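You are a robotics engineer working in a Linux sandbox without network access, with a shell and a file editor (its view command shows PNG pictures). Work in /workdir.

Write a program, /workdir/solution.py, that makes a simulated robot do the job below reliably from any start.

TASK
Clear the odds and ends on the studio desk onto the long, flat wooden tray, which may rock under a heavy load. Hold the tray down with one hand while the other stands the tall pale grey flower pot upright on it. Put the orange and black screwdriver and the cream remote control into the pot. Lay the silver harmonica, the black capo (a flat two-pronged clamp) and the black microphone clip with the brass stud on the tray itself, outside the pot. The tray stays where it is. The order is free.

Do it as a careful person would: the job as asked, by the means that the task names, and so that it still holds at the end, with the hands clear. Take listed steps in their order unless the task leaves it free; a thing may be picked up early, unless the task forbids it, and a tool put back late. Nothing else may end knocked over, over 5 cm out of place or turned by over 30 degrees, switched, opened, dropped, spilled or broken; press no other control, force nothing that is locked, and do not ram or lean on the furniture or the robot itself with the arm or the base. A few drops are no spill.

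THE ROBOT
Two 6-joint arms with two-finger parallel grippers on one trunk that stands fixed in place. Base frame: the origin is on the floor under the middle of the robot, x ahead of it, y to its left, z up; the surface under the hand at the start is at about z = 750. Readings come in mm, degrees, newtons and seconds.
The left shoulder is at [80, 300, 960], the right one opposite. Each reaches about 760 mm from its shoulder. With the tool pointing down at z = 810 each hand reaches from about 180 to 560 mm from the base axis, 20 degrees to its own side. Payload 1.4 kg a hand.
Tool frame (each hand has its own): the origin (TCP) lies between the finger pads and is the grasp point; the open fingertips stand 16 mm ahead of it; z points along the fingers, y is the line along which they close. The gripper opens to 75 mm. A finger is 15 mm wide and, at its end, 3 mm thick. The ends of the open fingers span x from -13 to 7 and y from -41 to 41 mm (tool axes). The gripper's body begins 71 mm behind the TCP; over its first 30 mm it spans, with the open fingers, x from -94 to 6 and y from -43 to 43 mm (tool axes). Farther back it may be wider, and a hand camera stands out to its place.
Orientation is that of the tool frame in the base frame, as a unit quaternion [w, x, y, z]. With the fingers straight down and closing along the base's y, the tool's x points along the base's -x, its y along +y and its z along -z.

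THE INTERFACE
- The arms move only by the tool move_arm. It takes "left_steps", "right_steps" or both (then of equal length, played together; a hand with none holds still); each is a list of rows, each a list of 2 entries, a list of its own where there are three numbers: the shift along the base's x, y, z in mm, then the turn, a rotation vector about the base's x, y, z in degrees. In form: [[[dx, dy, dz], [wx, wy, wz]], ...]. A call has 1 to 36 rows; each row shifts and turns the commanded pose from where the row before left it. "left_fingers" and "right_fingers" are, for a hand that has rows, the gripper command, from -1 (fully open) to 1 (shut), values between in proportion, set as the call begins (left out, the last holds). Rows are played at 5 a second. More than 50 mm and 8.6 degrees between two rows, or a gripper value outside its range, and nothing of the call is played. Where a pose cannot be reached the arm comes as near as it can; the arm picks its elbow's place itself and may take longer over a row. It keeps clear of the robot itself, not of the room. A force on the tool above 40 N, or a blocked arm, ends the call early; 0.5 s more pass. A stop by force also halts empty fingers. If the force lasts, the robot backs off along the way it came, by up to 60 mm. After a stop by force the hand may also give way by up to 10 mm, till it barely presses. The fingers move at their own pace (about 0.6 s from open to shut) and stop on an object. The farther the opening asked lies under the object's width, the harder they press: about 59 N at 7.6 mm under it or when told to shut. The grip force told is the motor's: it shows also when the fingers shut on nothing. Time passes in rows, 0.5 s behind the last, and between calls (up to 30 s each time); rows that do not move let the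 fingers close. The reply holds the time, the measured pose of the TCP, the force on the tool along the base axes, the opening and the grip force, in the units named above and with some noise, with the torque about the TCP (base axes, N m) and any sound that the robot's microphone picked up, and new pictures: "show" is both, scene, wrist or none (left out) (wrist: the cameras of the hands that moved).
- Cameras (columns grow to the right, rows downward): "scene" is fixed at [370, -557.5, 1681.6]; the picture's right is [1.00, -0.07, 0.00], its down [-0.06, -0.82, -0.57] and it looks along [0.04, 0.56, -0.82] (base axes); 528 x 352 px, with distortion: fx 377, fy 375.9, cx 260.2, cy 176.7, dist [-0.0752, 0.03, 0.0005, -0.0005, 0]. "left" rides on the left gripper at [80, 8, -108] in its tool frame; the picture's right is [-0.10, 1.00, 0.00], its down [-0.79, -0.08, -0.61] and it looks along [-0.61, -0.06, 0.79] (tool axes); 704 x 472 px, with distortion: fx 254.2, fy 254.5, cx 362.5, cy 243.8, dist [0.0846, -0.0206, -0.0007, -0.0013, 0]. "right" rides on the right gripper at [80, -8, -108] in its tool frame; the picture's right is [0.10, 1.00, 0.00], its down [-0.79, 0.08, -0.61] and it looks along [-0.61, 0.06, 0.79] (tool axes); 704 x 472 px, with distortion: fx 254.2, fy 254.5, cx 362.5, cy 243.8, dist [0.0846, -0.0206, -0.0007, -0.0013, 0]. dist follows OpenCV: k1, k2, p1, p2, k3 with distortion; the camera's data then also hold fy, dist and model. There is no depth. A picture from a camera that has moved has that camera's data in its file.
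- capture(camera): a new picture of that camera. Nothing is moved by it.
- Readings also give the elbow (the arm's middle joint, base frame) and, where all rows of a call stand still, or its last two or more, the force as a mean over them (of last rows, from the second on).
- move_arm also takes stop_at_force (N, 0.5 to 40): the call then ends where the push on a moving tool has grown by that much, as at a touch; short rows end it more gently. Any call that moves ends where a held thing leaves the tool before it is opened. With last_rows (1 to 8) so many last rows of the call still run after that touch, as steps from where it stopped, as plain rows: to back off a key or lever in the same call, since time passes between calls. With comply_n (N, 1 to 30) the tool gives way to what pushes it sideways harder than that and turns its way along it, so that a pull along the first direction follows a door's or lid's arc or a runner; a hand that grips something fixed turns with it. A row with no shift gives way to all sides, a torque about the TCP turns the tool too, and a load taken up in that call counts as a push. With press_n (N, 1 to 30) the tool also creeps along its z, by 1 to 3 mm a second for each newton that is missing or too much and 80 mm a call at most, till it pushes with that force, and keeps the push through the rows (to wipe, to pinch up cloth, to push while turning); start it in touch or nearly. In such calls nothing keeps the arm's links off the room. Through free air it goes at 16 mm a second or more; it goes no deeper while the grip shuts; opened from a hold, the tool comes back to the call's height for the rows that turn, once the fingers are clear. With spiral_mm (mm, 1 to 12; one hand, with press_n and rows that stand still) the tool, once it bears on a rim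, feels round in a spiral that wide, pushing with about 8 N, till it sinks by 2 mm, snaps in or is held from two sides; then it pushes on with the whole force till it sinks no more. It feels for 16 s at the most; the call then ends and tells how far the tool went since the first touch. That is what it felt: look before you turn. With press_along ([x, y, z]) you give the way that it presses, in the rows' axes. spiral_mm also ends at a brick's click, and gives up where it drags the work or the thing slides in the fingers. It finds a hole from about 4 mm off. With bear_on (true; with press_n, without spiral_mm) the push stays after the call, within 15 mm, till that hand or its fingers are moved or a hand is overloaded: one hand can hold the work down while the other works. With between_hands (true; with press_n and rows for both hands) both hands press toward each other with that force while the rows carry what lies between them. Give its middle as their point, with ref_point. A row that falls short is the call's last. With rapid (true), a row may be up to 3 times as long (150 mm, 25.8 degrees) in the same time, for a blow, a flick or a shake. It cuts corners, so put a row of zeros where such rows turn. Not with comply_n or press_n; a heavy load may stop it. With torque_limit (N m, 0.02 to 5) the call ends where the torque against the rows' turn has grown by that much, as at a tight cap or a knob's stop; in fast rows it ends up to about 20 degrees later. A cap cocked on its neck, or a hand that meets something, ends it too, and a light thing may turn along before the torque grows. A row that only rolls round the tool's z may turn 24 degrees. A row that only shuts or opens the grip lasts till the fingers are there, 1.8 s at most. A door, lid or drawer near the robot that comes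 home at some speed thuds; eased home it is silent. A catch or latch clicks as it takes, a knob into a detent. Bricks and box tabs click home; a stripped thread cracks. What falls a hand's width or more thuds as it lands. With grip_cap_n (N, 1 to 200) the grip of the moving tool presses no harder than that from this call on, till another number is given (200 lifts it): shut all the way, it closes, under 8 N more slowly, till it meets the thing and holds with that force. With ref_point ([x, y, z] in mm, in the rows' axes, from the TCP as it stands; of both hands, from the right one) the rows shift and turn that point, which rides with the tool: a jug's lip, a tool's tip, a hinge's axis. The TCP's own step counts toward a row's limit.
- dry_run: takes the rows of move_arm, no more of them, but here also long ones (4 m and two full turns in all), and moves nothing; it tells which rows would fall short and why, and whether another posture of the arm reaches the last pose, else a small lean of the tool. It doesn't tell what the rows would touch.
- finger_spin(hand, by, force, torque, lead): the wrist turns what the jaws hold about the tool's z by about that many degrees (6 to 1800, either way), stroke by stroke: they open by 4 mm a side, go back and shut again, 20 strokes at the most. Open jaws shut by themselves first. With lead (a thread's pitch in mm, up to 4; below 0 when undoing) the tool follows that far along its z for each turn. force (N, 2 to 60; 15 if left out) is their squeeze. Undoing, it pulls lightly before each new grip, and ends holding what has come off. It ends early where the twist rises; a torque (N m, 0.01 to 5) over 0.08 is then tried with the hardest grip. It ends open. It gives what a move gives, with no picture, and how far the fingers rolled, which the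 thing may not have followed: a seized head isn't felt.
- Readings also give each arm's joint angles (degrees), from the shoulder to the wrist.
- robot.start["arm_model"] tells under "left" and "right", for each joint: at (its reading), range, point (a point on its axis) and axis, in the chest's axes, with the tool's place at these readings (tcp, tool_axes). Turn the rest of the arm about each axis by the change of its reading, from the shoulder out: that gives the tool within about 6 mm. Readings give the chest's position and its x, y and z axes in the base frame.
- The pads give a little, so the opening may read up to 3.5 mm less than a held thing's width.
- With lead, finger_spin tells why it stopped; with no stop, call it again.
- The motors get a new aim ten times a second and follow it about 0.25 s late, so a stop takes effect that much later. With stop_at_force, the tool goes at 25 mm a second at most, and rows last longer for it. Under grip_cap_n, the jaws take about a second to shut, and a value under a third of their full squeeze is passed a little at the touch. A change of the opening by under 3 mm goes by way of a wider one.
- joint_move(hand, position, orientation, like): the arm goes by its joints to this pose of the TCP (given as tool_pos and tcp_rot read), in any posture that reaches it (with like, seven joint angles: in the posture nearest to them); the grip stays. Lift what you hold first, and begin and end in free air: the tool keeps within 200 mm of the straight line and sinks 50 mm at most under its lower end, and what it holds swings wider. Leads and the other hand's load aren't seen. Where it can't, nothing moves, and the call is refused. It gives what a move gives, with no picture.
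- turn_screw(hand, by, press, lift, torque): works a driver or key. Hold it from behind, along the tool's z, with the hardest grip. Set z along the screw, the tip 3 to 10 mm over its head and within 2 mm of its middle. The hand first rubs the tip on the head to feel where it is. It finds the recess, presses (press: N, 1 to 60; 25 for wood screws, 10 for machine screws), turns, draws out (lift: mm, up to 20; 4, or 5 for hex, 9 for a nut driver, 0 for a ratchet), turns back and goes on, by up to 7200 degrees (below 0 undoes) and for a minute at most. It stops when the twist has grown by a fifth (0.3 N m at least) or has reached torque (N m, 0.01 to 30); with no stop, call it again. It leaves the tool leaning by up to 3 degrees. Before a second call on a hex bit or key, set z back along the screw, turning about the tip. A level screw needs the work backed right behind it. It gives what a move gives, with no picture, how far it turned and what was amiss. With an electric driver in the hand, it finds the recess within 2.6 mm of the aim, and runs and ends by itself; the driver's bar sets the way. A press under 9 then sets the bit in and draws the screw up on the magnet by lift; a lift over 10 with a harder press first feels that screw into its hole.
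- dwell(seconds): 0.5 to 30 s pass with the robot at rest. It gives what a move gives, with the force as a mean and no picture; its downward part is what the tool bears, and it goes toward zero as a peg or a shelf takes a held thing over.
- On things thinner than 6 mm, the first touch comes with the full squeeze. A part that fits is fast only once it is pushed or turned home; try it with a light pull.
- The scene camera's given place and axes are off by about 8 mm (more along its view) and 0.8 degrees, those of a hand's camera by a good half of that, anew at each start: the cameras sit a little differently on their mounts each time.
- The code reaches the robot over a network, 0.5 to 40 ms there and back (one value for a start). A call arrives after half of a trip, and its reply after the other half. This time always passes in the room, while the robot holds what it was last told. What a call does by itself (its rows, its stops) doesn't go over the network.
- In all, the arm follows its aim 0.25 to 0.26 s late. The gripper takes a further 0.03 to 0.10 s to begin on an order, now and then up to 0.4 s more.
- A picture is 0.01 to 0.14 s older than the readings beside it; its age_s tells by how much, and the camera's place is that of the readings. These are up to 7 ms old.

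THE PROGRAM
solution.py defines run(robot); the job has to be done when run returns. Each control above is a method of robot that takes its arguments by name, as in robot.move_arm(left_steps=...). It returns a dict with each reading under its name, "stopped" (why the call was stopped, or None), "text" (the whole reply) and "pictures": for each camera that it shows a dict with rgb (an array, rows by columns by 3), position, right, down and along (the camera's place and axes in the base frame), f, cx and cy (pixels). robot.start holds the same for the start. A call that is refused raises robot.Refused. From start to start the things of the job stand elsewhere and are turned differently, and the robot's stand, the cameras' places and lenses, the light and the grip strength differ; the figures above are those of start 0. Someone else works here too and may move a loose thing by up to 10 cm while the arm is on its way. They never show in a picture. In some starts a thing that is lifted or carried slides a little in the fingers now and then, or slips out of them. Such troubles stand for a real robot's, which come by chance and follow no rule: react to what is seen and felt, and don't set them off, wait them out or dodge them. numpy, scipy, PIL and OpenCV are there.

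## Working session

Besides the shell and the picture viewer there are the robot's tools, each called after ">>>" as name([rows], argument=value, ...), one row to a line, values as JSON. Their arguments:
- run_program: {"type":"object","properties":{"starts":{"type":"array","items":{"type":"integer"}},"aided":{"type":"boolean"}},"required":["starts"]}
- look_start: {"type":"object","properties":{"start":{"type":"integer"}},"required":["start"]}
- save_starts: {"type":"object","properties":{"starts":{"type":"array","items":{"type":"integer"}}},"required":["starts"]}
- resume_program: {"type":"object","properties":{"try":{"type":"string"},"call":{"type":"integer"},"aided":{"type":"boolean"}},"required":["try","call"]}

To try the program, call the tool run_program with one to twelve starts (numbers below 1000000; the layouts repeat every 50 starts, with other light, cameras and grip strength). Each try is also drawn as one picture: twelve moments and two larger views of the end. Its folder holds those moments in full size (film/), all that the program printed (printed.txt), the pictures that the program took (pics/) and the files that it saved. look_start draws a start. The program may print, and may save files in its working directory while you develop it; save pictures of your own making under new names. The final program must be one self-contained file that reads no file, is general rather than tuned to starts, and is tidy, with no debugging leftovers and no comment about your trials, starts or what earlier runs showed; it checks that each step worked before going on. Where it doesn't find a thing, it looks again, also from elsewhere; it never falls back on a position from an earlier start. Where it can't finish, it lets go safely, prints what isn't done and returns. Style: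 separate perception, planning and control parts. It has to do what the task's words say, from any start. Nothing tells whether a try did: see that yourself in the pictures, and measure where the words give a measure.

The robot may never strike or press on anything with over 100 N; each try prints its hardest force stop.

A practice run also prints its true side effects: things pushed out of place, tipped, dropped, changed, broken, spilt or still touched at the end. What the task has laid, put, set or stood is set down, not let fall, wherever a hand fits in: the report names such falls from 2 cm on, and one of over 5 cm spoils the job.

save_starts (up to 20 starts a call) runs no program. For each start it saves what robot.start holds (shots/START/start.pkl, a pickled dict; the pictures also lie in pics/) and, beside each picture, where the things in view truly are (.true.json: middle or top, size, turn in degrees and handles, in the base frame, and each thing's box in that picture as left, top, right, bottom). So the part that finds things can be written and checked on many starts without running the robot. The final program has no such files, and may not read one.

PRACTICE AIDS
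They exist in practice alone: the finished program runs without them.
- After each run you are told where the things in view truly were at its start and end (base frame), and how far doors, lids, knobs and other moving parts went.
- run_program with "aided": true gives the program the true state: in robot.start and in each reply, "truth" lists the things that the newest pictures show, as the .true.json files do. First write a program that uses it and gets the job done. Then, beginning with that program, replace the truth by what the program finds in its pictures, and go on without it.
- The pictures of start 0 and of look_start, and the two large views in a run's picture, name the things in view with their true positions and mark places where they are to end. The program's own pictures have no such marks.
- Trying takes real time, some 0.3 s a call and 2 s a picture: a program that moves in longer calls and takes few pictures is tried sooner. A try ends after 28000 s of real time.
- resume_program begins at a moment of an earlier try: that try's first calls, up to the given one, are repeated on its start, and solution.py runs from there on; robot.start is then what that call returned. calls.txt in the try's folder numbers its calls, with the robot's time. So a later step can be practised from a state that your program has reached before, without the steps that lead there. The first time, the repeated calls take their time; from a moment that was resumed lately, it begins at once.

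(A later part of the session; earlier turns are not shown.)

View /workdir/pics/v.png

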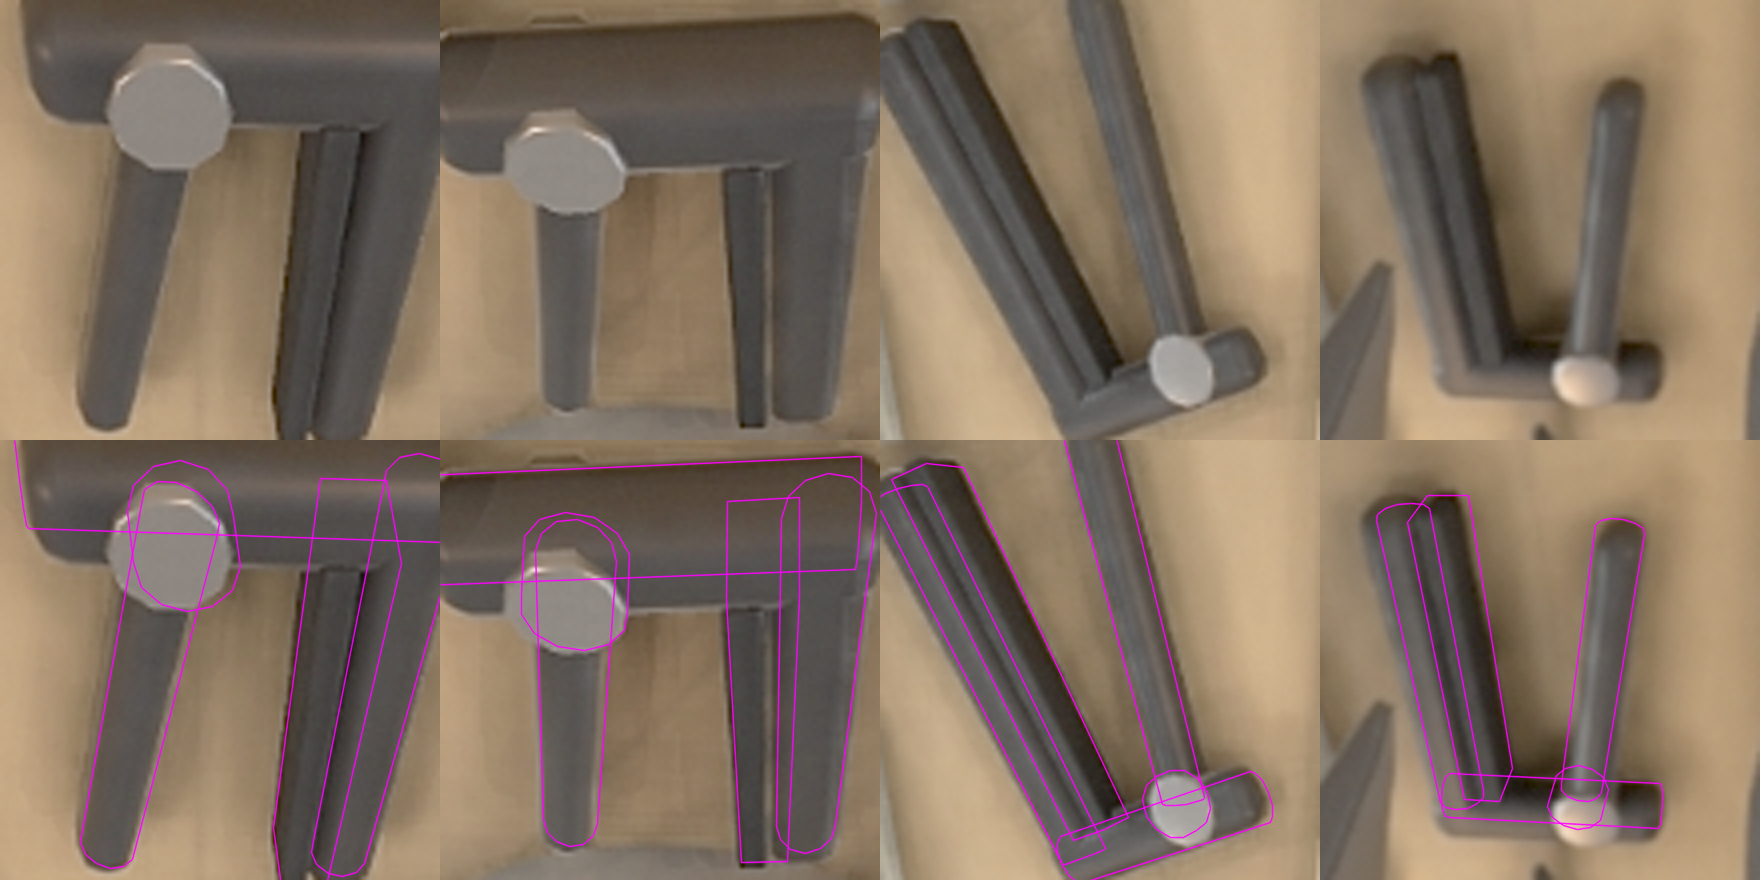

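```bash
cd /workdir && ls parts dev && wc -l parts/* && cat parts/a_geom.py parts/b_view.py
```

```text
dev:
bench.py
build.sh
cache.py
common.py
crops.py
data.py
e1.py
e2.py
edge0.py
edge1.py
edge2.py
edge3.py
fake.py
feat.py
fitg.py
fr.py
fshow.py
harness.py
ik.py
kin.py
load.py
logs.py
lst.py
m2.py
mont.py
old_mount.py
over.py
overs.py
rebuild.py
replay.py
rim.py
rim0.py
sfm0.py
sfm1.py
show.py
t1.py
t2.py
t3.py
t4.py
t5.py
t6.py
t7.py
tcal.py
tclose.py
tclut.py
tfing.py
tg.py
tips.py
tmount.py
tseq.py
tth.py
world.py

parts:
a_geom.py
b_view.py
c_things.py
d_desk.py
e_plan.py
f_control.py
g_task.py
x_ctrl0.py
x_exp1.py
x_exp2.py
x_exp3.py
x_log.py
  120 parts/a_geom.py
  354 parts/b_view.py
  265 parts/c_things.py
   92 parts/d_desk.py
  365 parts/e_plan.py
  131 parts/f_control.py
  248 parts/g_task.py
   40 parts/x_ctrl0.py
   42 parts/x_exp1.py
   27 parts/x_exp2.py
   14 parts/x_exp3.py
   60 parts/x_log.py
 1758 total
import copy

import cv2
import numpy as np
from scipy.ndimage import gaussian_filter1d
from scipy.sparse.csgraph import dijkstra
from scipy.spatial.transform import Rotation

# =============================================================================
# Geometry: poses are 4 x 4 matrices in the base frame, in mm and degrees
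# =============================================================================

DESK = 750.0
SIGN = {"left": 1, "right": -1}
OTHER = {"left": "right", "right": "left"}
JOINT_LOW = np.array([-140.0, -80, 30, -84, 8, -114])
JOINT_HIGH = np.array([165.0, 110, 168, 84, 172, 114])
UPPER_ARM, FOREARM, FOREARM_BEND = 264.0, np.hypot(60, 245), np.arctan2(60, 245)
WRIST_LINK, WRIST_TO_TCP = 74.0, np.array([44.0, 0, 166.2])
UP = np.array([0.0, 0, 1])


def turn(axis, degrees):
    """Rotation matrices about the x (0), y (1) or z (2) axis."""
    a = np.radians(np.asarray(degrees, float))
    i, j = (axis + 1) % 3, (axis + 2) % 3
    R = np.zeros(a.shape + (3, 3))
    R[..., axis, axis] = 1
    R[..., i, i] = R[..., j, j] = np.cos(a)
    R[..., j, i], R[..., i, j] = np.sin(a), -np.sin(a)
    return R


def from_rotvec(degrees):
    degrees = np.array(degrees, float)
    return Rotation.from_rotvec(degrees.reshape(-1, 3), degrees=True).as_matrix().reshape(degrees.shape + (3,))


def to_rotvec(R):
    return Rotation.from_matrix(R.reshape(-1, 3, 3)).as_rotvec(degrees=True).reshape(R.shape[:-1])


def pose(position, R=np.eye(3)):
    position = np.asarray(position, float)
    T = np.zeros(np.broadcast_shapes(position.shape[:-1], R.shape[:-2]) + (4, 4))
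    T[..., :3, :3], T[..., :3, 3], T[..., 3, 3] = R, position, 1
    return T


def apply(T, points):
    return np.asarray(points, float) @ np.swapaxes(T[..., :3, :3], -1, -2) + T[..., None, :3, 3]


def shifted(T, by):
    return pose(T[..., :3, 3] + by, T[..., :3, :3])


def nudged(T, twist):
    """The pose shifted by twist[:3] and turned about its own origin by twist[3:]."""
    return pose(T[..., :3, 3] + twist[..., :3], from_rotvec(twist[..., 3:]) @ T[..., :3, :3])


def twist_between(A, B):
    return np.concatenate([B[..., :3, 3] - A[..., :3, 3], to_rotvec(B[..., :3, :3] @ np.swapaxes(A[..., :3, :3], -1, -2))], -1)


def tool_axes(yaw, lean=0.0, tilt=0.0):
    """Fingers down, leant about their closing line, tilted across it and turned about the vertical."""
    return turn(2, yaw) @ turn(0, tilt) @ turn(1, -np.asarray(lean, float)) @ np.diag([-1.0, 1, -1])


def inverse_kinematics(side, T):
    """Joint angles for tool poses; a pose out of reach gets a stretched elbow, which is out of range."""
    s, R = SIGN[side], T[..., :3, :3]
    wrist = T[..., :3, 3] - R @ WRIST_TO_TCP - [60, 300 * s, 960]
    swing = np.degrees(np.arctan2(wrist[..., 1], wrist[..., 0]))
    R = turn(2, -swing) @ R
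    pitch = np.arctan2(R[..., 0, 2], R[..., 2, 2]) % (2 * np.pi)
    out = np.hypot(wrist[..., 0], wrist[..., 1]) - 20 - WRIST_LINK * np.sin(pitch)
    up = wrist[..., 2] - WRIST_LINK * np.cos(pitch)
    bend = np.arccos(np.clip((out ** 2 + up ** 2 - UPPER_ARM ** 2 - FOREARM ** 2) / (2 * UPPER_ARM * FOREARM), -1, 1))
    shoulder = np.arctan2(out, up) - np.arctan2(FOREARM * np.sin(bend), UPPER_ARM + FOREARM * np.cos(bend))
    elbow = bend + FOREARM_BEND
    return np.degrees(np.stack([-s * np.radians(swing), shoulder, elbow, pitch - shoulder - elbow,
                                np.pi / 2 + s * np.arcsin(np.clip(R[..., 1, 2], -1, 1)),
                                -s * np.arctan2(R[..., 1, 0], R[..., 1, 1])], -1))


def joint_margin(q):
    return np.minimum(q - JOINT_LOW, JOINT_HIGH - q).min(-1)


def arm_chain(side, q):
    """The tool's pose, and a point and the direction of each joint's axis."""
    s, q = SIGN[side], np.asarray(q, float)
    base = turn(2, -s * q[..., 0])
    upper = base @ turn(1, q[..., 1])
    fore = upper @ turn(1, q[..., 2])
    link = fore @ turn(1, q[..., 3])
    hand = link @ turn(0, s * (90 - q[..., 4]))
    tool = hand @ turn(2, -s * q[..., 5])
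    foot = np.broadcast_to([60.0, 300 * s, 960], q.shape[:-1] + (3,))
    shoulder = foot + base[..., 0] * 20
    elbow = shoulder + upper[..., 2] * UPPER_ARM
    flex = elbow + fore @ [-60.0, 0, 245]
    wrist = flex + link[..., 2] * WRIST_LINK
    points = np.stack([foot, shoulder, elbow, flex, wrist, wrist], -2)
    axes = np.stack([-s * base[..., 2], base[..., 1], base[..., 1], base[..., 1], -s * link[..., 0], -s * tool[..., 2]], -2)
    return pose(wrist + tool @ WRIST_TO_TCP, tool), points, axes


def forward_kinematics(side, q):
    return arm_chain(side, q)[0]


def straight_line(A, B, step=10.0):
    """Poses from A to B, both included, at most step mm and half as many degrees apart."""
    twist = twist_between(A, B)
    n = int(max(np.linalg.norm(twist[:3]), 2 * np.linalg.norm(twist[3:])) / step) + 1
    return nudged(A, np.linspace(0, 1, n + 1)[:, None] * twist)


def box_corners(x, y, z):
    return np.array([[a, b, c] for a in x for b in y for c in z], float)


def arm_spheres(side, q):
    """Centres and radii of spheres that cover the arm from the elbow to the gripper's body and camera."""
    T, points, axes = arm_chain(side, q)
    elbow, flex, wrist = points[..., 2, :], points[..., 3, :], points[..., 4, :]
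    motor = SIGN[side] * axes[..., 4, :]
    links = [elbow + f * (flex - elbow) for f in (0, 0.3, 0.55, 0.8, 1)] + [wrist, wrist + 45 * motor, wrist + 80 * motor]
    links.append(flex + 0.45 * (wrist - flex) + 50 * motor)
    hand = apply(T, [[-44, 0, -115], [-44, 0, -145], [-44, 0, -180], [5, 0, -112], [30, 0, -114], [55, 0, -114], [82, 0, -113]])
    radii = np.array([55, 58, 52, 46, 46, 38, 44, 44, 40, 36, 36, 36, 12, 12, 13, 22], float)
    return np.concatenate([np.stack(links, -2), hand], -2), radii


def read_pose(reply, side):
    w, x, y, z = reply[side + "_tcp_rot"]
    return pose(reply[side + "_tool_pos"], Rotation.from_quat([x, y, z, w]).as_matrix())


# =============================================================================
# Perception: pictures, and the calibration of the hands on the tray's edges
# =============================================================================

TRAY_HALF = np.array([75.6, 220.0])
BOARD, LIP, LIP_WIDTH = DESK + 8, DESK + 14.5, 22.0
DESK_THICKNESS = 23.0
TRAY_TINT = 0.3


def flat_pose(place, z=DESK):
    """The pose of (x, y, yaw) on a level surface."""
    place = np.asarray(place, float)
    return pose(np.concatenate([place[..., :2], np.full(place.shape[:-1] + (1,), z)], -1), turn(2, place[..., 2]))


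def grid(xs, ys, z=0.0):
    x, y = np.meshgrid(xs, ys, indexing="ij")
    return np.stack([x, y, np.full(x.shape, z)], -1)


def bell(x, width):
    return np.exp(-0.5 * (x / width) ** 2)


class View:
    """One picture of a hand camera.

    tint is log(blue / red) above that of the desk's wood and light is log(brightness) above the
    wood's; shadows hardly change the tint. error is the twist from the hand's reading to its true pose.
    """

    def __init__(self, reply, side):
        self.side, self.lens = side, reply["pictures"][side]
        self.reading, self.width = read_pose(reply, side), reply[side + "_width"]
        self.q = inverse_kinematics(side, self.reading)
        axes = np.array([self.lens["right"], self.lens["down"], self.lens["along"]]).T
        self.given_mount = np.linalg.inv(self.reading) @ pose(self.lens["position"], Rotation.from_matrix(axes).as_matrix())
        self.mount, self.error, self.own_error = self.given_mount, np.zeros(6), np.zeros(6)
        colour = np.log(cv2.GaussianBlur(self.lens["rgb"].astype(np.float32), (0, 0), 0.8) + 6)
        self.tint, self.light = colour[..., 2] - colour[..., 0], colour[..., 1].copy()
        self.other_arm = OTHER[side], read_pose(reply, OTHER[side])
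        self.edges = None
        self.mask_robot()

    def camera(self, error=None):
        return nudged(self.reading, self.error if error is None else error) @ self.mount

    def project(self, points, camera=None):
        """Pixels of points; those behind or far beside the camera land outside the picture."""
        camera, lens = self.camera() if camera is None else camera, self.lens
        local = (points - camera[..., None, :3, 3]) @ camera[..., :3, :3]
        depth = np.maximum(local[..., 2], np.hypot(local[..., 0], local[..., 1]) / 2.2 + 1e-6)
        x, y = local[..., 0] / depth, local[..., 1] / depth
        k1, k2, p1, p2 = lens["dist"][:4]
        r = x * x + y * y
        radial = 1 + k1 * r + k2 * r * r
        return np.stack([lens["cx"] + lens["f"] * (x * radial + 2 * p1 * x * y + p2 * (r + 2 * x * x)),
                         lens["cy"] + lens["fy"] * (y * radial + 2 * p2 * x * y + p1 * (r + 2 * y * y))], -1)

    def trace(self, height):
        """For each pixel, where its ray meets a level plane."""
        lens, camera = self.lens, self.camera()
        matrix = np.array([[lens["f"], 0, lens["cx"]], [0, lens["fy"], lens["cy"]], [0, 0, 1]])
        pixels = np.moveaxis(np.indices(self.tint.shape, np.float32)[::-1], 0, -1)
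        rays = cv2.undistortPoints(pixels.reshape(-1, 1, 2), matrix, np.array(lens["dist"], float)).reshape(pixels.shape)
        rays = rays @ camera[:3, :2].T + camera[:3, 2]
        return camera[:3, 3] + rays * (height - camera[2, 3]) / np.minimum(rays[..., 2:], -1e-3)

    def edge_distances(self):
        """For each of eight directions, how far each pixel is from an edge that runs that way."""
        slopes = np.array([np.gradient(cv2.GaussianBlur(image, (0, 0), 0.9)) for image in (self.light, 0.8 * self.tint)])
        down, right = np.where((slopes[0] ** 2).sum(0) > (slopes[1] ** 2).sum(0), *slopes)
        edges = cv2.Canny(np.int16(1000 * right), np.int16(1000 * down), 8, 16, L2gradient=True) > 0
        angle = np.degrees(np.arctan2(right, -down))
        ways = [edges & (abs((angle - way + 90) % 180 - 90) < 20) for way in np.arange(0, 180, 22.5)]
        return np.stack([cv2.distanceTransform(np.uint8(~way), cv2.DIST_L2, 3) for way in ways])

    @staticmethod
    def sample(image, pixels):
        pixels = np.atleast_2d(pixels).astype(np.float32)
        flat = pixels.reshape(-1, pixels.shape[-2], 2)
        return cv2.remap(image, flat, None, cv2.INTER_LINEAR).reshape(pixels.shape[:-1])

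    def mask_robot(self):
        """usable is 0 where the hand's own gripper or the other arm is in the way."""
        self.usable = np.ones(self.tint.shape, np.float32)
        w = self.width / 2
        parts = [np.array([[9, s * (w - 2), 19], [9, s * (w + 5), 19], [-16, s * (w - 2), 16], [-60, s * (w - 3), -20], [10, s * (w + 18), -25],
                           [10, s * (w + 29), -60], [10, s * (w - 3), -60], [-94, s * (w - 3), -60], [10, s * (w + 25), -76]]) for s in (-1, 1)]
        parts.append(box_corners((14, -90), (-52, 52), (-62, -130)))
        for part in parts:
            cv2.fillConvexPoly(self.usable, cv2.convexHull(self.project(part, self.mount).astype(np.int32)), 0)
        self.usable[:4] = 0
        side, T = self.other_arm
        centres, radii = arm_spheres(side, inverse_kinematics(side, T))
        centres = np.vstack([centres, apply(T, [[-5, 0, -10], [-40, 0, -65]])])
        camera = self.camera()
        for centre, radius in zip(centres, np.r_[radii, 45, 75] + 12):
            if (centre - camera[:3, 3]) @ camera[:3, 2] > 0.3 * np.linalg.norm(centre - camera[:3, 3]):
                cv2.fillConvexPoly(self.usable, cv2.convexHull(self.project(centre + radius * BALL).astype(np.int32)), 0)


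BALL = box_corners((-1, 0, 1), (-1, 0, 1), (-1, 0, 1))
BALL = BALL / np.maximum(np.linalg.norm(BALL, axis=1, keepdims=True), 1)


# A finger's outline as the hand's camera sees it, along its back and its front: x, y beyond half the opening, z.
FINGER_EDGES = np.array([[[0, 1.0, 15], [-2.5, 0.8, 13.5], [-5, 0.6, 12], [-10, 0.8, 8], [-16, 0.5, 0], [-22, 1.3, -4], [-28, 1.9, -9]],
                         [[5, 4.7, 14], [5, 5.4, 10], [5, 6.3, 5], [5, 7.1, 0], [5, 8.2, -6], [5, 9.7, -12], [5, 12.3, -18]]])


def camera_mount(views):
    """Where the camera truly sits on the hand, from where its pictures show the dark, open fingers."""
    first, half = views[0], np.mean([view.width for view in views]) / 2
    edges = np.stack([(FINGER_EDGES + [0, half, 0]) * [1, sign, 1] for sign in (-1, 1)])
    outward = np.array([[1, -1], [-1, 1]])[..., None, None] * np.array([0, 1, 0])
    images = [np.log(cv2.GaussianBlur(view.lens["rgb"][..., 0].astype(np.float32), (0, 0), 0.7) + 20) for view in views]
    shift = np.zeros(3)
    for step, count, gap in ((1.0, 12, 1.6), (0.2, 7, 0.6)):
        steps = step * np.arange(-count, count + 1)
        shifts = shift + box_corners(steps, steps, 2 * steps)
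        mounts = first.given_mount @ pose(shifts)
        outside, inside = (first.project((edges + sign * gap * outward).reshape(-1, 3), mounts) for sign in (1, -1))
        scores = sum(np.tanh(2 * (View.sample(image, outside) - View.sample(image, inside))).mean(1) for image in images)
        shift = shifts[np.argmax(scores - ((shifts / [60, 60, 120]) ** 2).sum(1))]
    return first.given_mount @ pose(shift)


def error_basis(side, q):
    """How unknown offsets of the arm's joints, its stand and its tool move the tool, each by its usual size: 6 x 15."""
    T, points, axes = arm_chain(side, q)
    tcp, R = T[..., None, :3, 3], T[..., :3, :3]
    unit, none = np.broadcast_to(np.eye(3), R.shape), np.zeros(R.shape)
    shifts = [np.radians(np.cross(axes, tcp - points)), np.radians(np.cross(unit, tcp - points[..., :1, :])), unit, none]
    turns = [axes, unit, none, np.swapaxes(R, -1, -2)]
    sizes = np.array([0.7, 0.7, 1, 2.5, 2.5, 2.5] + [0.6] * 3 + [12] * 3 + [0.6] * 3)
    return np.swapaxes(np.concatenate([np.concatenate(shifts, -2), np.concatenate(turns, -2)], -1), -1, -2) * sizes


class Calibration:
    """Estimates the tray's place, the desk's front edge and both arms' errors from all pictures so far."""

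    OFFSETS = 15
    SCENE_SPREAD = np.array([100.0, 100, 20, 100])
    VIEW_SPREAD = np.array([1.4, 1.4, 1.4, 0.22, 0.22, 0.22])

    def __init__(self, views):
        self.views, self.lip_side = list(views), -1
        self.offsets = {side: np.zeros(self.OFFSETS) for side in SIGN}
        self.mounts, self.wood_tint, places = {}, {}, []
        for side in SIGN:
            own = [v for v in views if v.side == side]
            self.mounts[side] = camera_mount(own)
            self.wood_tint[side] = np.median([np.percentile(self.desk_samples(v, v.tint), 15) for v in own])
            for view in own:
                self.prepare(view)
            places.append(self.first_fix(own))
        self.scene = np.append(np.mean(places, 0), 0.0)
        self.scene[3] = self.scene[0] - TRAY_HALF[0] - 27
        for side, place in zip(SIGN, places):
            for view in views:
                if view.side == side:
                    true_pose = flat_pose(self.tray) @ np.linalg.inv(flat_pose(place)) @ nudged(view.reading, view.error)
                    view.error = twist_between(view.reading, true_pose)
        self.refine(self.views, (16, 12, 8), with_desk=False)
        self.find_lip()
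        self.find_desk_edge()
        self.refine(self.views, (8, 5, 3, 3))

    @property
    def tray(self):
        return self.scene[:3]

    @staticmethod
    def desk_samples(view, image):
        pixels = view.project(grid(np.arange(350, 640, 8.0), np.arange(-500, 400, 8.0), DESK))
        return view.sample(image, pixels)[view.sample(view.usable, pixels) > 0.9]

    def prepare(self, view):
        view.mount, view.error = self.mounts[view.side], self.error(view.side, view.q)
        view.mask_robot()
        view.tint -= self.wood_tint[view.side]
        tint, light = self.desk_samples(view, view.tint), self.desk_samples(view, view.light)
        wood = (tint > -0.1) & (tint < TRAY_TINT + 0.05)
        view.light -= np.median((light - tint)[wood]) if wood.sum() > 30 else np.percentile(view.light, 75)

    def first_fix(self, views):
        """Fits the tray's patch in one arm's pictures with a common error, from no knowledge of its place."""
        inside = grid(np.array([-65, -35, 0, 35, 65]), np.linspace(-210, 210, 15), BOARD - DESK).reshape(-1, 3)
        around = np.vstack([grid([-87, 87], np.linspace(-220, 220, 22)).reshape(-1, 3), grid(np.linspace(-70, 70, 8), [-232, 232]).reshape(-1, 3)])
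        maps = []
        for view in views:
            lit = (view.light > -0.7) * view.usable
            tray, desk = bell(view.tint - TRAY_TINT, 0.08) * lit, bell(view.tint, 0.1) * lit
            maps.append([cv2.GaussianBlur(m.astype(np.float32), (0, 0), 2.5) for m in (tray - 0.4 * view.usable, desk - tray)])
        random, scale = np.random.default_rng(0), np.array([50, 50, 5, 5, 2.5, 2.5])
        mean, cov = np.array([450.0, -10, 0, 0, 0, 0]), np.diag(scale ** 2)
        for _ in range(22):
            trials = random.multivariate_normal(mean, cov, 400)
            errors, T = np.c_[np.zeros((400, 2)), trials[:, 3:], np.zeros(400)], flat_pose(trials[:, :3])
            score = -0.3 * ((trials[:, 3:] / scale[3:]) ** 2).sum(1)
            for view, (tray, edge) in zip(views, maps):
                camera = view.camera(errors)
                score += view.sample(tray, view.project(apply(T, inside), camera)).sum(1)
                score += view.sample(edge, view.project(apply(T, around), camera)).sum(1)
            best = trials[np.argsort(-score)[:40]]
            mean, cov = best.mean(0), 0.35 * cov + 0.8 * np.cov(best.T)
        for view in views:
            view.error = np.r_[0, 0, mean[3:], 0]
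        return mean[:3]

    def outline(self, scene, eye):
        """Points on the tray's and the desk's edges as seen from eye, and the direction across each edge."""
        T = flat_pose(scene[:3], 0.0)
        local_eye = (eye - T[:3, 3]) @ T[:3, :3]
        long, short = np.arange(-210, 211, 7.0), np.arange(-45, 71, 5.0) * -self.lip_side
        points, inward = [], []
        for sign in (-1, 1):
            top = LIP if sign == self.lip_side else BOARD
            height = top if sign * local_eye[0] < TRAY_HALF[0] else top - 3.5
            points += [grid([sign * TRAY_HALF[0]], long, height)[0], grid(short, [sign * TRAY_HALF[1]], BOARD)[:, 0]]
            inward += [np.tile([-sign, 0, 0], (len(long), 1)), np.tile([0, -sign, 0], (len(short), 1))]
        points, inward = apply(T, np.vstack(points)), np.vstack(inward) @ T[:3, :3].T
        front = grid([scene[3]], np.arange(-500, 501, 10.0), DESK if eye[0] > scene[3] else DESK - DESK_THICKNESS)[0]
        is_desk = np.r_[np.zeros(len(points), bool), np.ones(len(front), bool)]
        return np.vstack([points, front]), np.vstack([inward, np.tile([-1, 0, 0], (len(front), 1))]), is_desk

    def measure(self, view, reach, with_desk):
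        """Looks for the edges within reach pixels; keeps what they tell as normal equations."""
        eye = view.camera()[:3, 3]
        points, across, is_desk = self.outline(self.scene, eye)
        pixels = view.project(points)
        along = view.project(points + np.cross(across, UP)) - pixels
        along /= np.linalg.norm(along, axis=1, keepdims=True) + 1e-9
        normal = along[:, ::-1] * [-1, 1]
        normal *= np.sign(((view.project(points + across) - pixels) * normal).sum(1))[:, None]
        steps = np.arange(-reach - 4, reach + 4.1, 0.5)
        line = pixels[:, None] + steps[:, None] * normal[:, None]
        profile = np.mean([view.sample(view.tint, line + k * along[:, None]) for k in (-2, 0, 2)], 0)
        before, after = np.roll(profile, 7, 1), np.roll(profile, -7, 1)
        plausible = (before < 0.2) & (after > 0.17) & ((after < 0.42) | is_desk[:, None]) & (abs(steps) <= reach)
        slope = gaussian_filter1d(profile, 2.0, axis=1, order=1) * 2
        rows = np.arange(len(points))
        k = np.clip(np.argmax(slope * plausible, 1), 1, len(steps) - 2)
        a, b, c = slope[rows, k - 1], slope[rows, k], slope[rows, k + 1]
        found = pixels + normal * (steps[k] + 0.25 * np.clip((a - c) / np.minimum(a - 2 * b + c, -1e-9), -2, 2))[:, None]
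        good = plausible[rows, k] & (b > 0.025) & (b >= np.maximum(a, c)) & (view.sample(view.usable, found) > 0.9)
        good &= ~is_desk | (with_desk and abs(eye[0] - self.scene[3]) > 8)
        state = np.r_[view.error, self.scene]

        def misses(x):
            return ((view.project(self.outline(x[6:], eye)[0][good], view.camera(x[:6])) - found[good]) * normal[good]).sum(1)

        miss = misses(state)
        J = np.array([misses(state + 0.01 * d) - miss for d in np.eye(10)]).T * 100
        weight = 1 / (1 + (5 * miss / reach) ** 2) / (4 * max(0.4, reach / 8) ** 2)
        view.edges = J.T @ (weight[:, None] * J), J.T @ (weight * (J @ state - miss))

    def solve(self):
        k, n = self.OFFSETS, len(self.views)
        size = 4 + 2 * k + 6 * n
        A, b, maps = np.eye(size), np.zeros(size), []
        known = np.r_[np.zeros(6), self.scene]
        for i, view in enumerate(self.views):
            M, first = np.zeros((10, size)), 4 + k * (view.side == "right")
            M[6:, :4] = np.diag(self.SCENE_SPREAD)
            M[:6, first:first + k] = error_basis(view.side, view.q)
            M[:6, 4 + 2 * k + 6 * i:][:, :6] = np.diag(self.VIEW_SPREAD)
            H, g = view.edges
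            A += M.T @ H @ M
            b += M.T @ (g - H @ known)
            maps.append(M)
        for M in maps[:2]:  # the readings of the first two pictures tie down the frame's x and y
            A += M[:2].T @ M[:2]
        x = np.linalg.solve(A, b)
        self.scene = self.scene + self.SCENE_SPREAD * x[:4]
        self.offsets = {"left": x[4:4 + k], "right": x[4 + k:4 + 2 * k]}
        for view, M, own in zip(self.views, maps, x[4 + 2 * k:].reshape(n, 6)):
            view.error, view.own_error = M[:6] @ x, own * self.VIEW_SPREAD

    def refine(self, views, reaches, with_desk=True):
        for reach in reaches:
            for view in views:
                self.measure(view, reach, with_desk)
            self.solve()

    def row_means(self, points_for, image_of):
        """The mean of an image's values along each row of a grid of points, over all views."""
        total = count = 0
        for view in self.views:
            pixels = view.project(points_for(view))
            usable = view.sample(view.usable, pixels)
            total, count = total + usable * view.sample(image_of(view), pixels), count + usable
        return total.sum(1) / (count.sum(1) + 1e-6)

    def find_lip(self):
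        """The foot of the tray's lip shows as a dark line."""
        darkness = []
        for sign in (-1, 1):
            band = grid(sign * (TRAY_HALF[0] - np.arange(10.0, 36)), np.arange(-190, 191, 5.0), BOARD - DESK + 3)
            light = self.row_means(lambda v: apply(flat_pose(self.tray), band), lambda v: v.light)
            darkness.append(np.median(light) - light.min())
        self.lip_side = -1 if darkness[0] > darkness[1] else 1

    def find_desk_edge(self):
        """The desk begins where the wood does; a camera in front of it sees its face as well."""
        xs = self.tray[0] - TRAY_HALF[0] + np.arange(-130.0, 0)
        band = grid(xs, self.tray[1] + np.arange(-400, 401, 10.0), DESK)
        wood = self.row_means(lambda v: band - DESK_THICKNESS * UP * (band[..., :1] > v.camera()[0, 3]),
                              lambda v: (v.tint < 0.2).astype(np.float32))
        self.scene[3] = xs[np.argmin(np.cumsum(wood - 0.5))]

    def add(self, view):
        self.prepare(view)
        self.views.append(view)
        self.refine([view], (14, 9, 5, 3))

    def error(self, side, q):
        """The twist from the reading to the true pose, with what pictures from near postures showed besides."""
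        near = [v for v in self.views if v.side == side]
        weights = bell(np.linalg.norm(np.array([v.q for v in near]) - q[..., None, :], axis=-1), 18)
        besides = weights @ np.array([v.own_error for v in near]) / (weights.sum(-1, keepdims=True) + 0.2)
        return error_basis(side, q) @ self.offsets[side] + besides

    def joints(self, side, T):
        """The joint readings at which the tool truly has these poses."""
        q = inverse_kinematics(side, T)
        for _ in range(2):
            q = inverse_kinematics(side, nudged(T, -self.error(side, q)))
        return q
```

```bash
cd /workdir && cat parts/c_things.py
```

```text
# =============================================================================
# Perception: the things, found by matching their shapes and colours in the pictures
# =============================================================================

POT_HEIGHT, POT_RADIUS, POT_FOOT, POT_WALL, POT_FLOOR = 185.0, 73.0, 60.0, 8.0, 9.0
CIRCLE = turn(2, np.arange(0, 360, 15.0))[..., 0]


def rod(start, end, radius):
    """Corners of a round bar."""
    start, end = np.array(start, float), np.array(end, float)
    across = np.linalg.svd((end - start)[None])[2][1:]
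    ring = radius * CIRCLE[::2, :2] @ across
    return np.vstack([start + ring, end + ring])


def capo_parts(hand):
    parts = [("black", box_corners((10, 18), (-35, 27), (0, 12))), ("black", rod((21, -34, 6), (21, 31, 6), 5)),
             ("black", rod((-24, 31, 6), (24, 31, 6), 5)), ("black", rod((-7, 27, 6), (-19, -31, 6), 4.5)),
             ("metal", rod((-7, 27, 6), (-7, 27, 13), 6))]
    return [(look, corners * [1, hand, 1]) for look, corners in parts]


def clip_parts(roll):
    """A tube that is open on one side, with the stud on its wall."""
    arc = turn(0, np.linspace(130, 410, 11))[..., 1]
    walls = [np.vstack([radius * arc[k:k + 3] + [x, 0, 0] for radius in (14, 17.5) for x in (-27.5, 27.5)]) for k in range(0, 10, 2)]
    parts = [("black", wall) for wall in walls] + [("warm", rod((0, -17, 0), (0, -34, 0), 7.5))]
    return [(look, corners @ turn(0, roll).T + [0, 0, 17]) for look, corners in parts]


# For each thing the ways it can lie; each is a list of convex parts (look, corners) over the origin.
SHAPES = {
    "pot": [[("grey", np.vstack([POT_FOOT * CIRCLE, POT_RADIUS * CIRCLE + POT_HEIGHT * UP]))]],
    "screwdriver": [[("metal", rod((-10, 0, 15), (102, 0, 13), 3)), ("warm", rod((-101, 0, 15), (-88, 0, 15), 14)),
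                     ("warm", rod((-32, 0, 15), (-11, 0, 15), 13)), ("black", rod((-88, 0, 15), (-32, 0, 15), 16))]],
    "clip": [clip_parts(0), clip_parts(-60)],
    "capo": [capo_parts(1), capo_parts(-1)],
    "remote": [[("cream", box_corners((-55, 55), (-17, 17), (0, 11)))]],
    "harmonica": [[("metal", box_corners((-51, 51), (-14, 14), (0, 20)))]],
    "tablet": [[("teal", box_corners((-48, 48), (-102, 102), (4, 5)) @ turn(1, -42).T + 59 * UP)]],
}
UPRIGHT = ("pot", "tablet")
CELL = 2.0
PLAN_ORIGIN = np.array([250.0, -640])
PLAN = grid(PLAN_ORIGIN[0] + CELL * np.arange(280), PLAN_ORIGIN[1] + CELL * np.arange(620))


def ramp(x, low, high):
    return np.clip((x - low) / (high - low), 0, 1)


def fill(image, pixels, value):
    cv2.fillConvexPoly(image, cv2.convexHull(np.round(pixels * 8).astype(np.int32)), value, shift=3)


def plan_pixels(points):
    return (points[..., 1::-1] - PLAN_ORIGIN[::-1]) / CELL


def plan_cell(points):
    return tuple(np.clip(np.round((points[..., k] - PLAN_ORIGIN[k]) / CELL), 0, PLAN.shape[k] - 1).astype(int) for k in (0, 1))


def on_tray(tray, points, margin=0.0):
    return (abs((points[..., :2] - tray[:2]) @ turn(2, tray[2])[:2, :2]) < TRAY_HALF - margin).all(-1)


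def ground_under(tray, points):
    return np.where(on_tray(tray, points), BOARD, DESK)


class Thing:
    """A thing that lies at place (x, y, yaw) on a surface of height ground."""

    def __init__(self, name, parts, place, ground, quality=0.0):
        self.name, self.parts, self.place, self.ground, self.quality = name, parts, np.array(place, float), ground, quality
        self.pose = flat_pose(self.place, ground)
        self.solids = [apply(self.pose, corners) for _, corners in parts]
        self.looks = ["ground"] + sorted({look for look, _ in parts})

    def at(self, place, ground=None):
        return Thing(self.name, self.parts, place, self.ground if ground is None else ground, self.quality)


class Sight:
    """A view with its pixels sorted by look, each from 0 to 1, and with its edges."""

    def __init__(self, view, tray, front):
        self.view, self.camera, self.usable = view, view.camera(), view.usable.copy()
        below = view.trace(DESK)
        self.over_desk = (below[..., 0] > front).astype(np.float32)
        board = on_tray(tray, below, -1) | on_tray(tray, view.trace(LIP - 3), -1)
        tint, light = view.tint, view.light - np.float32(0.25) * board
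        pale = np.maximum(board, 0.85 * ramp(light, -0.05, 0.2))  # the tray's wood, and glare on the desk
        neutral = ramp(tint, 0.15 + 0.22 * pale, 0.35 + 0.12 * pale)
        dark, warm = ramp(-light, 0.45, 0.95), ramp(-tint, 0.1, 0.3)
        wood = (1 - neutral) * (1 - dark) * (1 - warm)
        self.looks = {"wood": wood, "warm": warm, "teal": ramp(tint, 0.75, 0.95),
                      "ground": (1 - neutral) * (1 - warm) * (1 - 0.25 * dark) * ramp(light, -1.7, -1.2),
                      "metal": (1 - wood) * (1 - warm) * (1 - 0.7 * ramp(tint, 0.55, 0.65) * ramp(-light, 0.1, 0.5)) * (1 - 0.4 * dark),
                      "black": np.maximum(dark * (1 - warm), neutral * ramp(-light, 0.0, 0.4)),
                      "cream": neutral * ramp(light, -0.3, 0.1), "grey": neutral * ramp(light, -0.9, -0.5) * ramp(-tint, -0.85, -0.7)}
        self.edge_distances = view.edge_distances()
        self.looks["plain"] = ramp(tint, 0.25, 0.4) * ramp(-tint, -0.95, -0.8) * ramp(view.light, -1.5, -1.1) * ramp(self.edge_distances.min(0), -2, 2)

    def project(self, points):
        return self.view.project(points, self.camera)

    def pixels_per_mm(self, points):
        return self.view.lens["f"] / np.linalg.norm(points - self.camera[:3, 3], axis=-1)

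    def hide(self, things):
        """Leaves out the pixels of things that are accounted for."""
        self.usable = self.view.usable.copy()
        for solid in (solid for thing in things for solid in thing.solids):
            pixels = self.project(solid)
            fill(self.usable, np.vstack([pixels + d for d in 2 * CIRCLE[::6, :2]]), 0)

    def share_seen(self, thing):
        return self.view.sample(self.usable, self.project(np.vstack(thing.solids))).mean()

    def on_edge(self, pixels, along, tolerance):
        """How nearly each pixel lies on an edge that runs in the given direction."""
        count, rows, columns = self.edge_distances.shape
        way = np.round(np.arctan2(along[..., 1], along[..., 0]) / np.pi * count) % count
        stacked = np.stack([pixels[..., 0], np.clip(pixels[..., 1], 0, rows - 1) + way * rows], -1)
        return bell(View.sample(self.edge_distances.reshape(-1, columns), stacked), tolerance)

    def tally(self, thing, band):
        """Matching and usable pixels of the thing's outline, of the ground in a band round it, and of each of its looks."""
        outlines = [self.project(solid) for solid in thing.solids]
        scales = self.pixels_per_mm(np.array([solid.mean(0) for solid in thing.solids]))
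        rim = band * int(np.clip(4.3 * scales[0], 2, 7))
        low = np.maximum(np.vstack(outlines).min(0).astype(int) - rim - 1, 0)
        high = np.minimum(np.vstack(outlines).max(0).astype(int) + rim + 2, self.usable.shape[::-1])
        counts = np.zeros((len(thing.looks) + 1, 2))
        if (high > low).all():
            window = np.s_[low[1]:high[1], low[0]:high[0]]
            labels, usable = np.zeros((high - low)[::-1], np.uint8), self.usable[window]
            for k in np.argsort(scales):
                fill(labels, outlines[k] - low, 1 + thing.looks.index(thing.parts[k][0]))
            for contour in cv2.findContours(labels, cv2.RETR_EXTERNAL, cv2.CHAIN_APPROX_NONE)[0]:
                pixels, weights = contour[:, 0] + low, usable[contour[:, 0, 1], contour[:, 0, 0]]
                along = np.roll(pixels, 3, 0) - np.roll(pixels, -3, 0)
                counts[0] += weights @ self.on_edge(pixels, along, 1 + scales[0]), weights.sum()
            around = cv2.dilate(labels, np.ones((2 * rim + 1,) * 2, np.uint8)) > 0
            labels[around & (labels == 0) & (self.over_desk[window] > 0)] = 1
            for k, look in enumerate(thing.looks, 1):
                weights = usable[labels == k]
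                counts[k] = weights @ self.looks[look][window][labels == k], weights.sum()
        return counts


def features(sights, thing, band):
    counts = sum(sight.tally(thing, band) for sight in sights)
    shares, weights = np.log(0.03 + 0.97 * counts[:, 0] / (counts[:, 1] + 10)), np.sqrt(counts[2:, 1]) + 1e-6
    return np.r_[shares[:2], weights @ shares[2:] / weights.sum()]


def agreement(sights, thing, band=1):
    """How well the pictures bear the thing out, from 0 to 1; a wide band of ground round it counts double."""
    weights = {"pot": (0.2, 0.3, 0.7), "tablet": (0, 0, 1)}.get(thing.name, (0.3, 0.3 * min(band, 2), 0.6))
    return np.exp(weights @ features(sights, thing, band))


def fit(sights, thing, steps=(4, 2, 1, 0.5)):
    """The thing moved to where it agrees best with the pictures that show it."""
    seen = [(sight.share_seen(thing), sight) for sight in sights]
    sights = sorted((s for share, s in seen if share > 0.4), key=lambda s: np.linalg.norm(s.camera[:3, 3] - thing.pose[:3, 3]))[:4]
    thing = thing.at(thing.place)
    thing.quality = agreement(sights, thing) if sights else 0.0
    length = np.linalg.norm(np.vstack(thing.solids)[:, :2] - thing.place[:2], axis=1).max()
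    ways = np.array([[1, 0, 0], [0, 1, 0], [0, 0, 70 / length]])[:2 if thing.name in UPRIGHT else 3] @ turn(2, thing.place[2]).T
    for step in steps if sights else ():
        for _ in range(8):
            start = thing
            for way in np.vstack([ways, -ways]):
                trial = thing.at(thing.place + step * way)
                trial.quality = agreement(sights, trial)
                thing = trial if trial.quality > thing.quality else thing
            if thing is start:
                break
    if sights and thing.name != "pot":
        thing.quality = agreement(sights, thing, 4)
    return thing


def rim_scores(sight, centres, step):
    """How well a picture shows the pot's rim at these places: two edges round a grey and plain mouth."""
    rings = np.array([POT_RADIUS + 0.5, POT_RADIUS - 5, 55, 33])[:, None, None] * CIRCLE
    rim, mouth = np.split(sight.project(centres[:, None] + rings.reshape(-1, 3)), 2, 1)
    rim_seen, mouth_seen = View.sample(sight.usable, rim), View.sample(sight.usable, mouth)
    loops = rim.reshape(len(rim), 2, -1, 2)
    along = (np.roll(loops, 1, 2) - np.roll(loops, -1, 2)).reshape(rim.shape)
    edges = sight.on_edge(rim, along, 0.8 + (0.8 + 0.6 * step) * sight.pixels_per_mm(centres)[:, None])
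    plain = View.sample(sight.looks["plain"], mouth)
    return (edges * rim_seen).sum(1) / np.maximum(rim_seen.sum(1), 36) * (plain * mouth_seen).sum(1) / np.maximum(mouth_seen.sum(1), 24)


def search_rim(sight, tray, allowed):
    """The best matches for the pot's rim over the allowed cells of the plan."""
    spots, found = PLAN[::2, ::2][allowed[::2, ::2]], []
    centres = spots + (ground_under(tray, spots) + POT_HEIGHT)[:, None] * UP
    scores = rim_scores(sight, centres, 4)
    for _ in range(6):
        centre = centres[np.argmax(scores)]
        scores[np.linalg.norm(centres - centre, axis=1) < 10] = 0
        for step in (1.6, 0.5):
            trials = centre + box_corners(*[step * np.arange(-4, 5)] * 3)
            fine = rim_scores(sight, trials, step - 0.5)
            centre = trials[np.argmax(fine)]
        found.append(Thing("pot", SHAPES["pot"][0], [*centre[:2], 0], ground_under(tray, centre), fine.max()))
    return found


def plan_view(sights, looks, heights):
    """The looks as seen from above at the given heights; steep and near views count most."""
    points = PLAN + np.asarray(heights)[..., None] * UP
    sums, total = {look: 0 for look in looks}, 0
    for sight in sights:
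        rays, pixels = sight.camera[:3, 3] - points, sight.project(points)
        weight = View.sample(sight.usable, pixels) * np.clip(rays[..., 2], 0, None) ** 3 / (rays ** 2).sum(-1) ** 2.5 * 9e4
        total = total + weight
        for look in looks:
            sums[look] = sums[look] + weight * View.sample(sight.looks[look], pixels)
    return {look: ((sums[look] + 0.004) / (total + 0.01)).astype(np.float32) for look in looks}


def candidates(sights, name, parts, tray, allowed, count):
    """The likeliest places of a shape, by sliding its outline over the plan view."""
    height = {"pot": 15, "tablet": 60}.get(name, np.vstack([corners for _, corners in parts])[:, 2].mean())
    ground = ground_under(tray, PLAN)
    looks = ["ground"] + [look for look, _ in parts]
    maps = {look: cv2.resize(image, None, fx=0.5, fy=0.5, interpolation=cv2.INTER_AREA)
            for look, image in plan_view(sights, set(looks), ground + height).items()}
    yaws = [0.0] if name in UPRIGHT else np.arange(0, 180 if len(parts) == 1 else 360, 12.0)
    scores, size = [], 62
    for yaw in yaws:
        labels = np.zeros((2 * size, 2 * size), np.uint8)
        for k, (_, corners) in enumerate(parts):
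            corners = corners[corners[:, 2] < 1] if name == "pot" else corners
            fill(labels, (corners @ turn(2, yaw).T)[:, 1::-1] / CELL + size + 0.5, k + 2)
        near, far = (cv2.dilate(labels, np.ones((n, n), np.uint8)) > 0 for n in (3, 11))
        labels[far & ~near] = 1
        areas = np.array([(labels == k + 1).sum() for k in range(len(looks))]) + 1
        weights = np.r_[0.4 * (name != "tablet"), 0.6 * np.sqrt(areas[1:]) / np.sqrt(areas[1:]).sum()] / areas
        kernels = {look: sum(weights[k] * (labels == k + 1) for k in range(len(looks)) if looks[k] == look) for look in maps}
        scores.append(sum(cv2.filter2D(maps[look], -1, 4 * cv2.resize(kernels[look], (size, size), interpolation=cv2.INTER_AREA)) for look in maps))
    spots, scores, found = PLAN[::2, ::2, :2] + CELL / 2, np.array(scores) * allowed[::2, ::2], []
    for _ in range(count):
        k, i, j = np.unravel_index(np.argmax(scores), scores.shape)
        found.append(Thing(name, parts, np.r_[spots[i, j], yaws[k]], ground[2 * i, 2 * j]))
        alike = abs((np.array(yaws) - yaws[k] + 180) % 360 - 180) < 50
        scores[np.ix_(alike, np.arange(max(i - 5, 0), min(i + 6, len(spots))), np.arange(max(j - 5, 0), min(j + 6, spots.shape[1])))] = 0
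    return found


def search(sights, name, tray, allowed):
    """The best matches for a thing in the allowed cells of the plan."""
    rough = [fit(sights, thing, (4,)) for parts in SHAPES[name] for thing in candidates(sights, name, parts, tray, allowed, 4)]
    rough.sort(key=lambda thing: -thing.quality)
    return [fit(sights, thing, (2, 1, 0.5)) for thing in rough[:4]]
```

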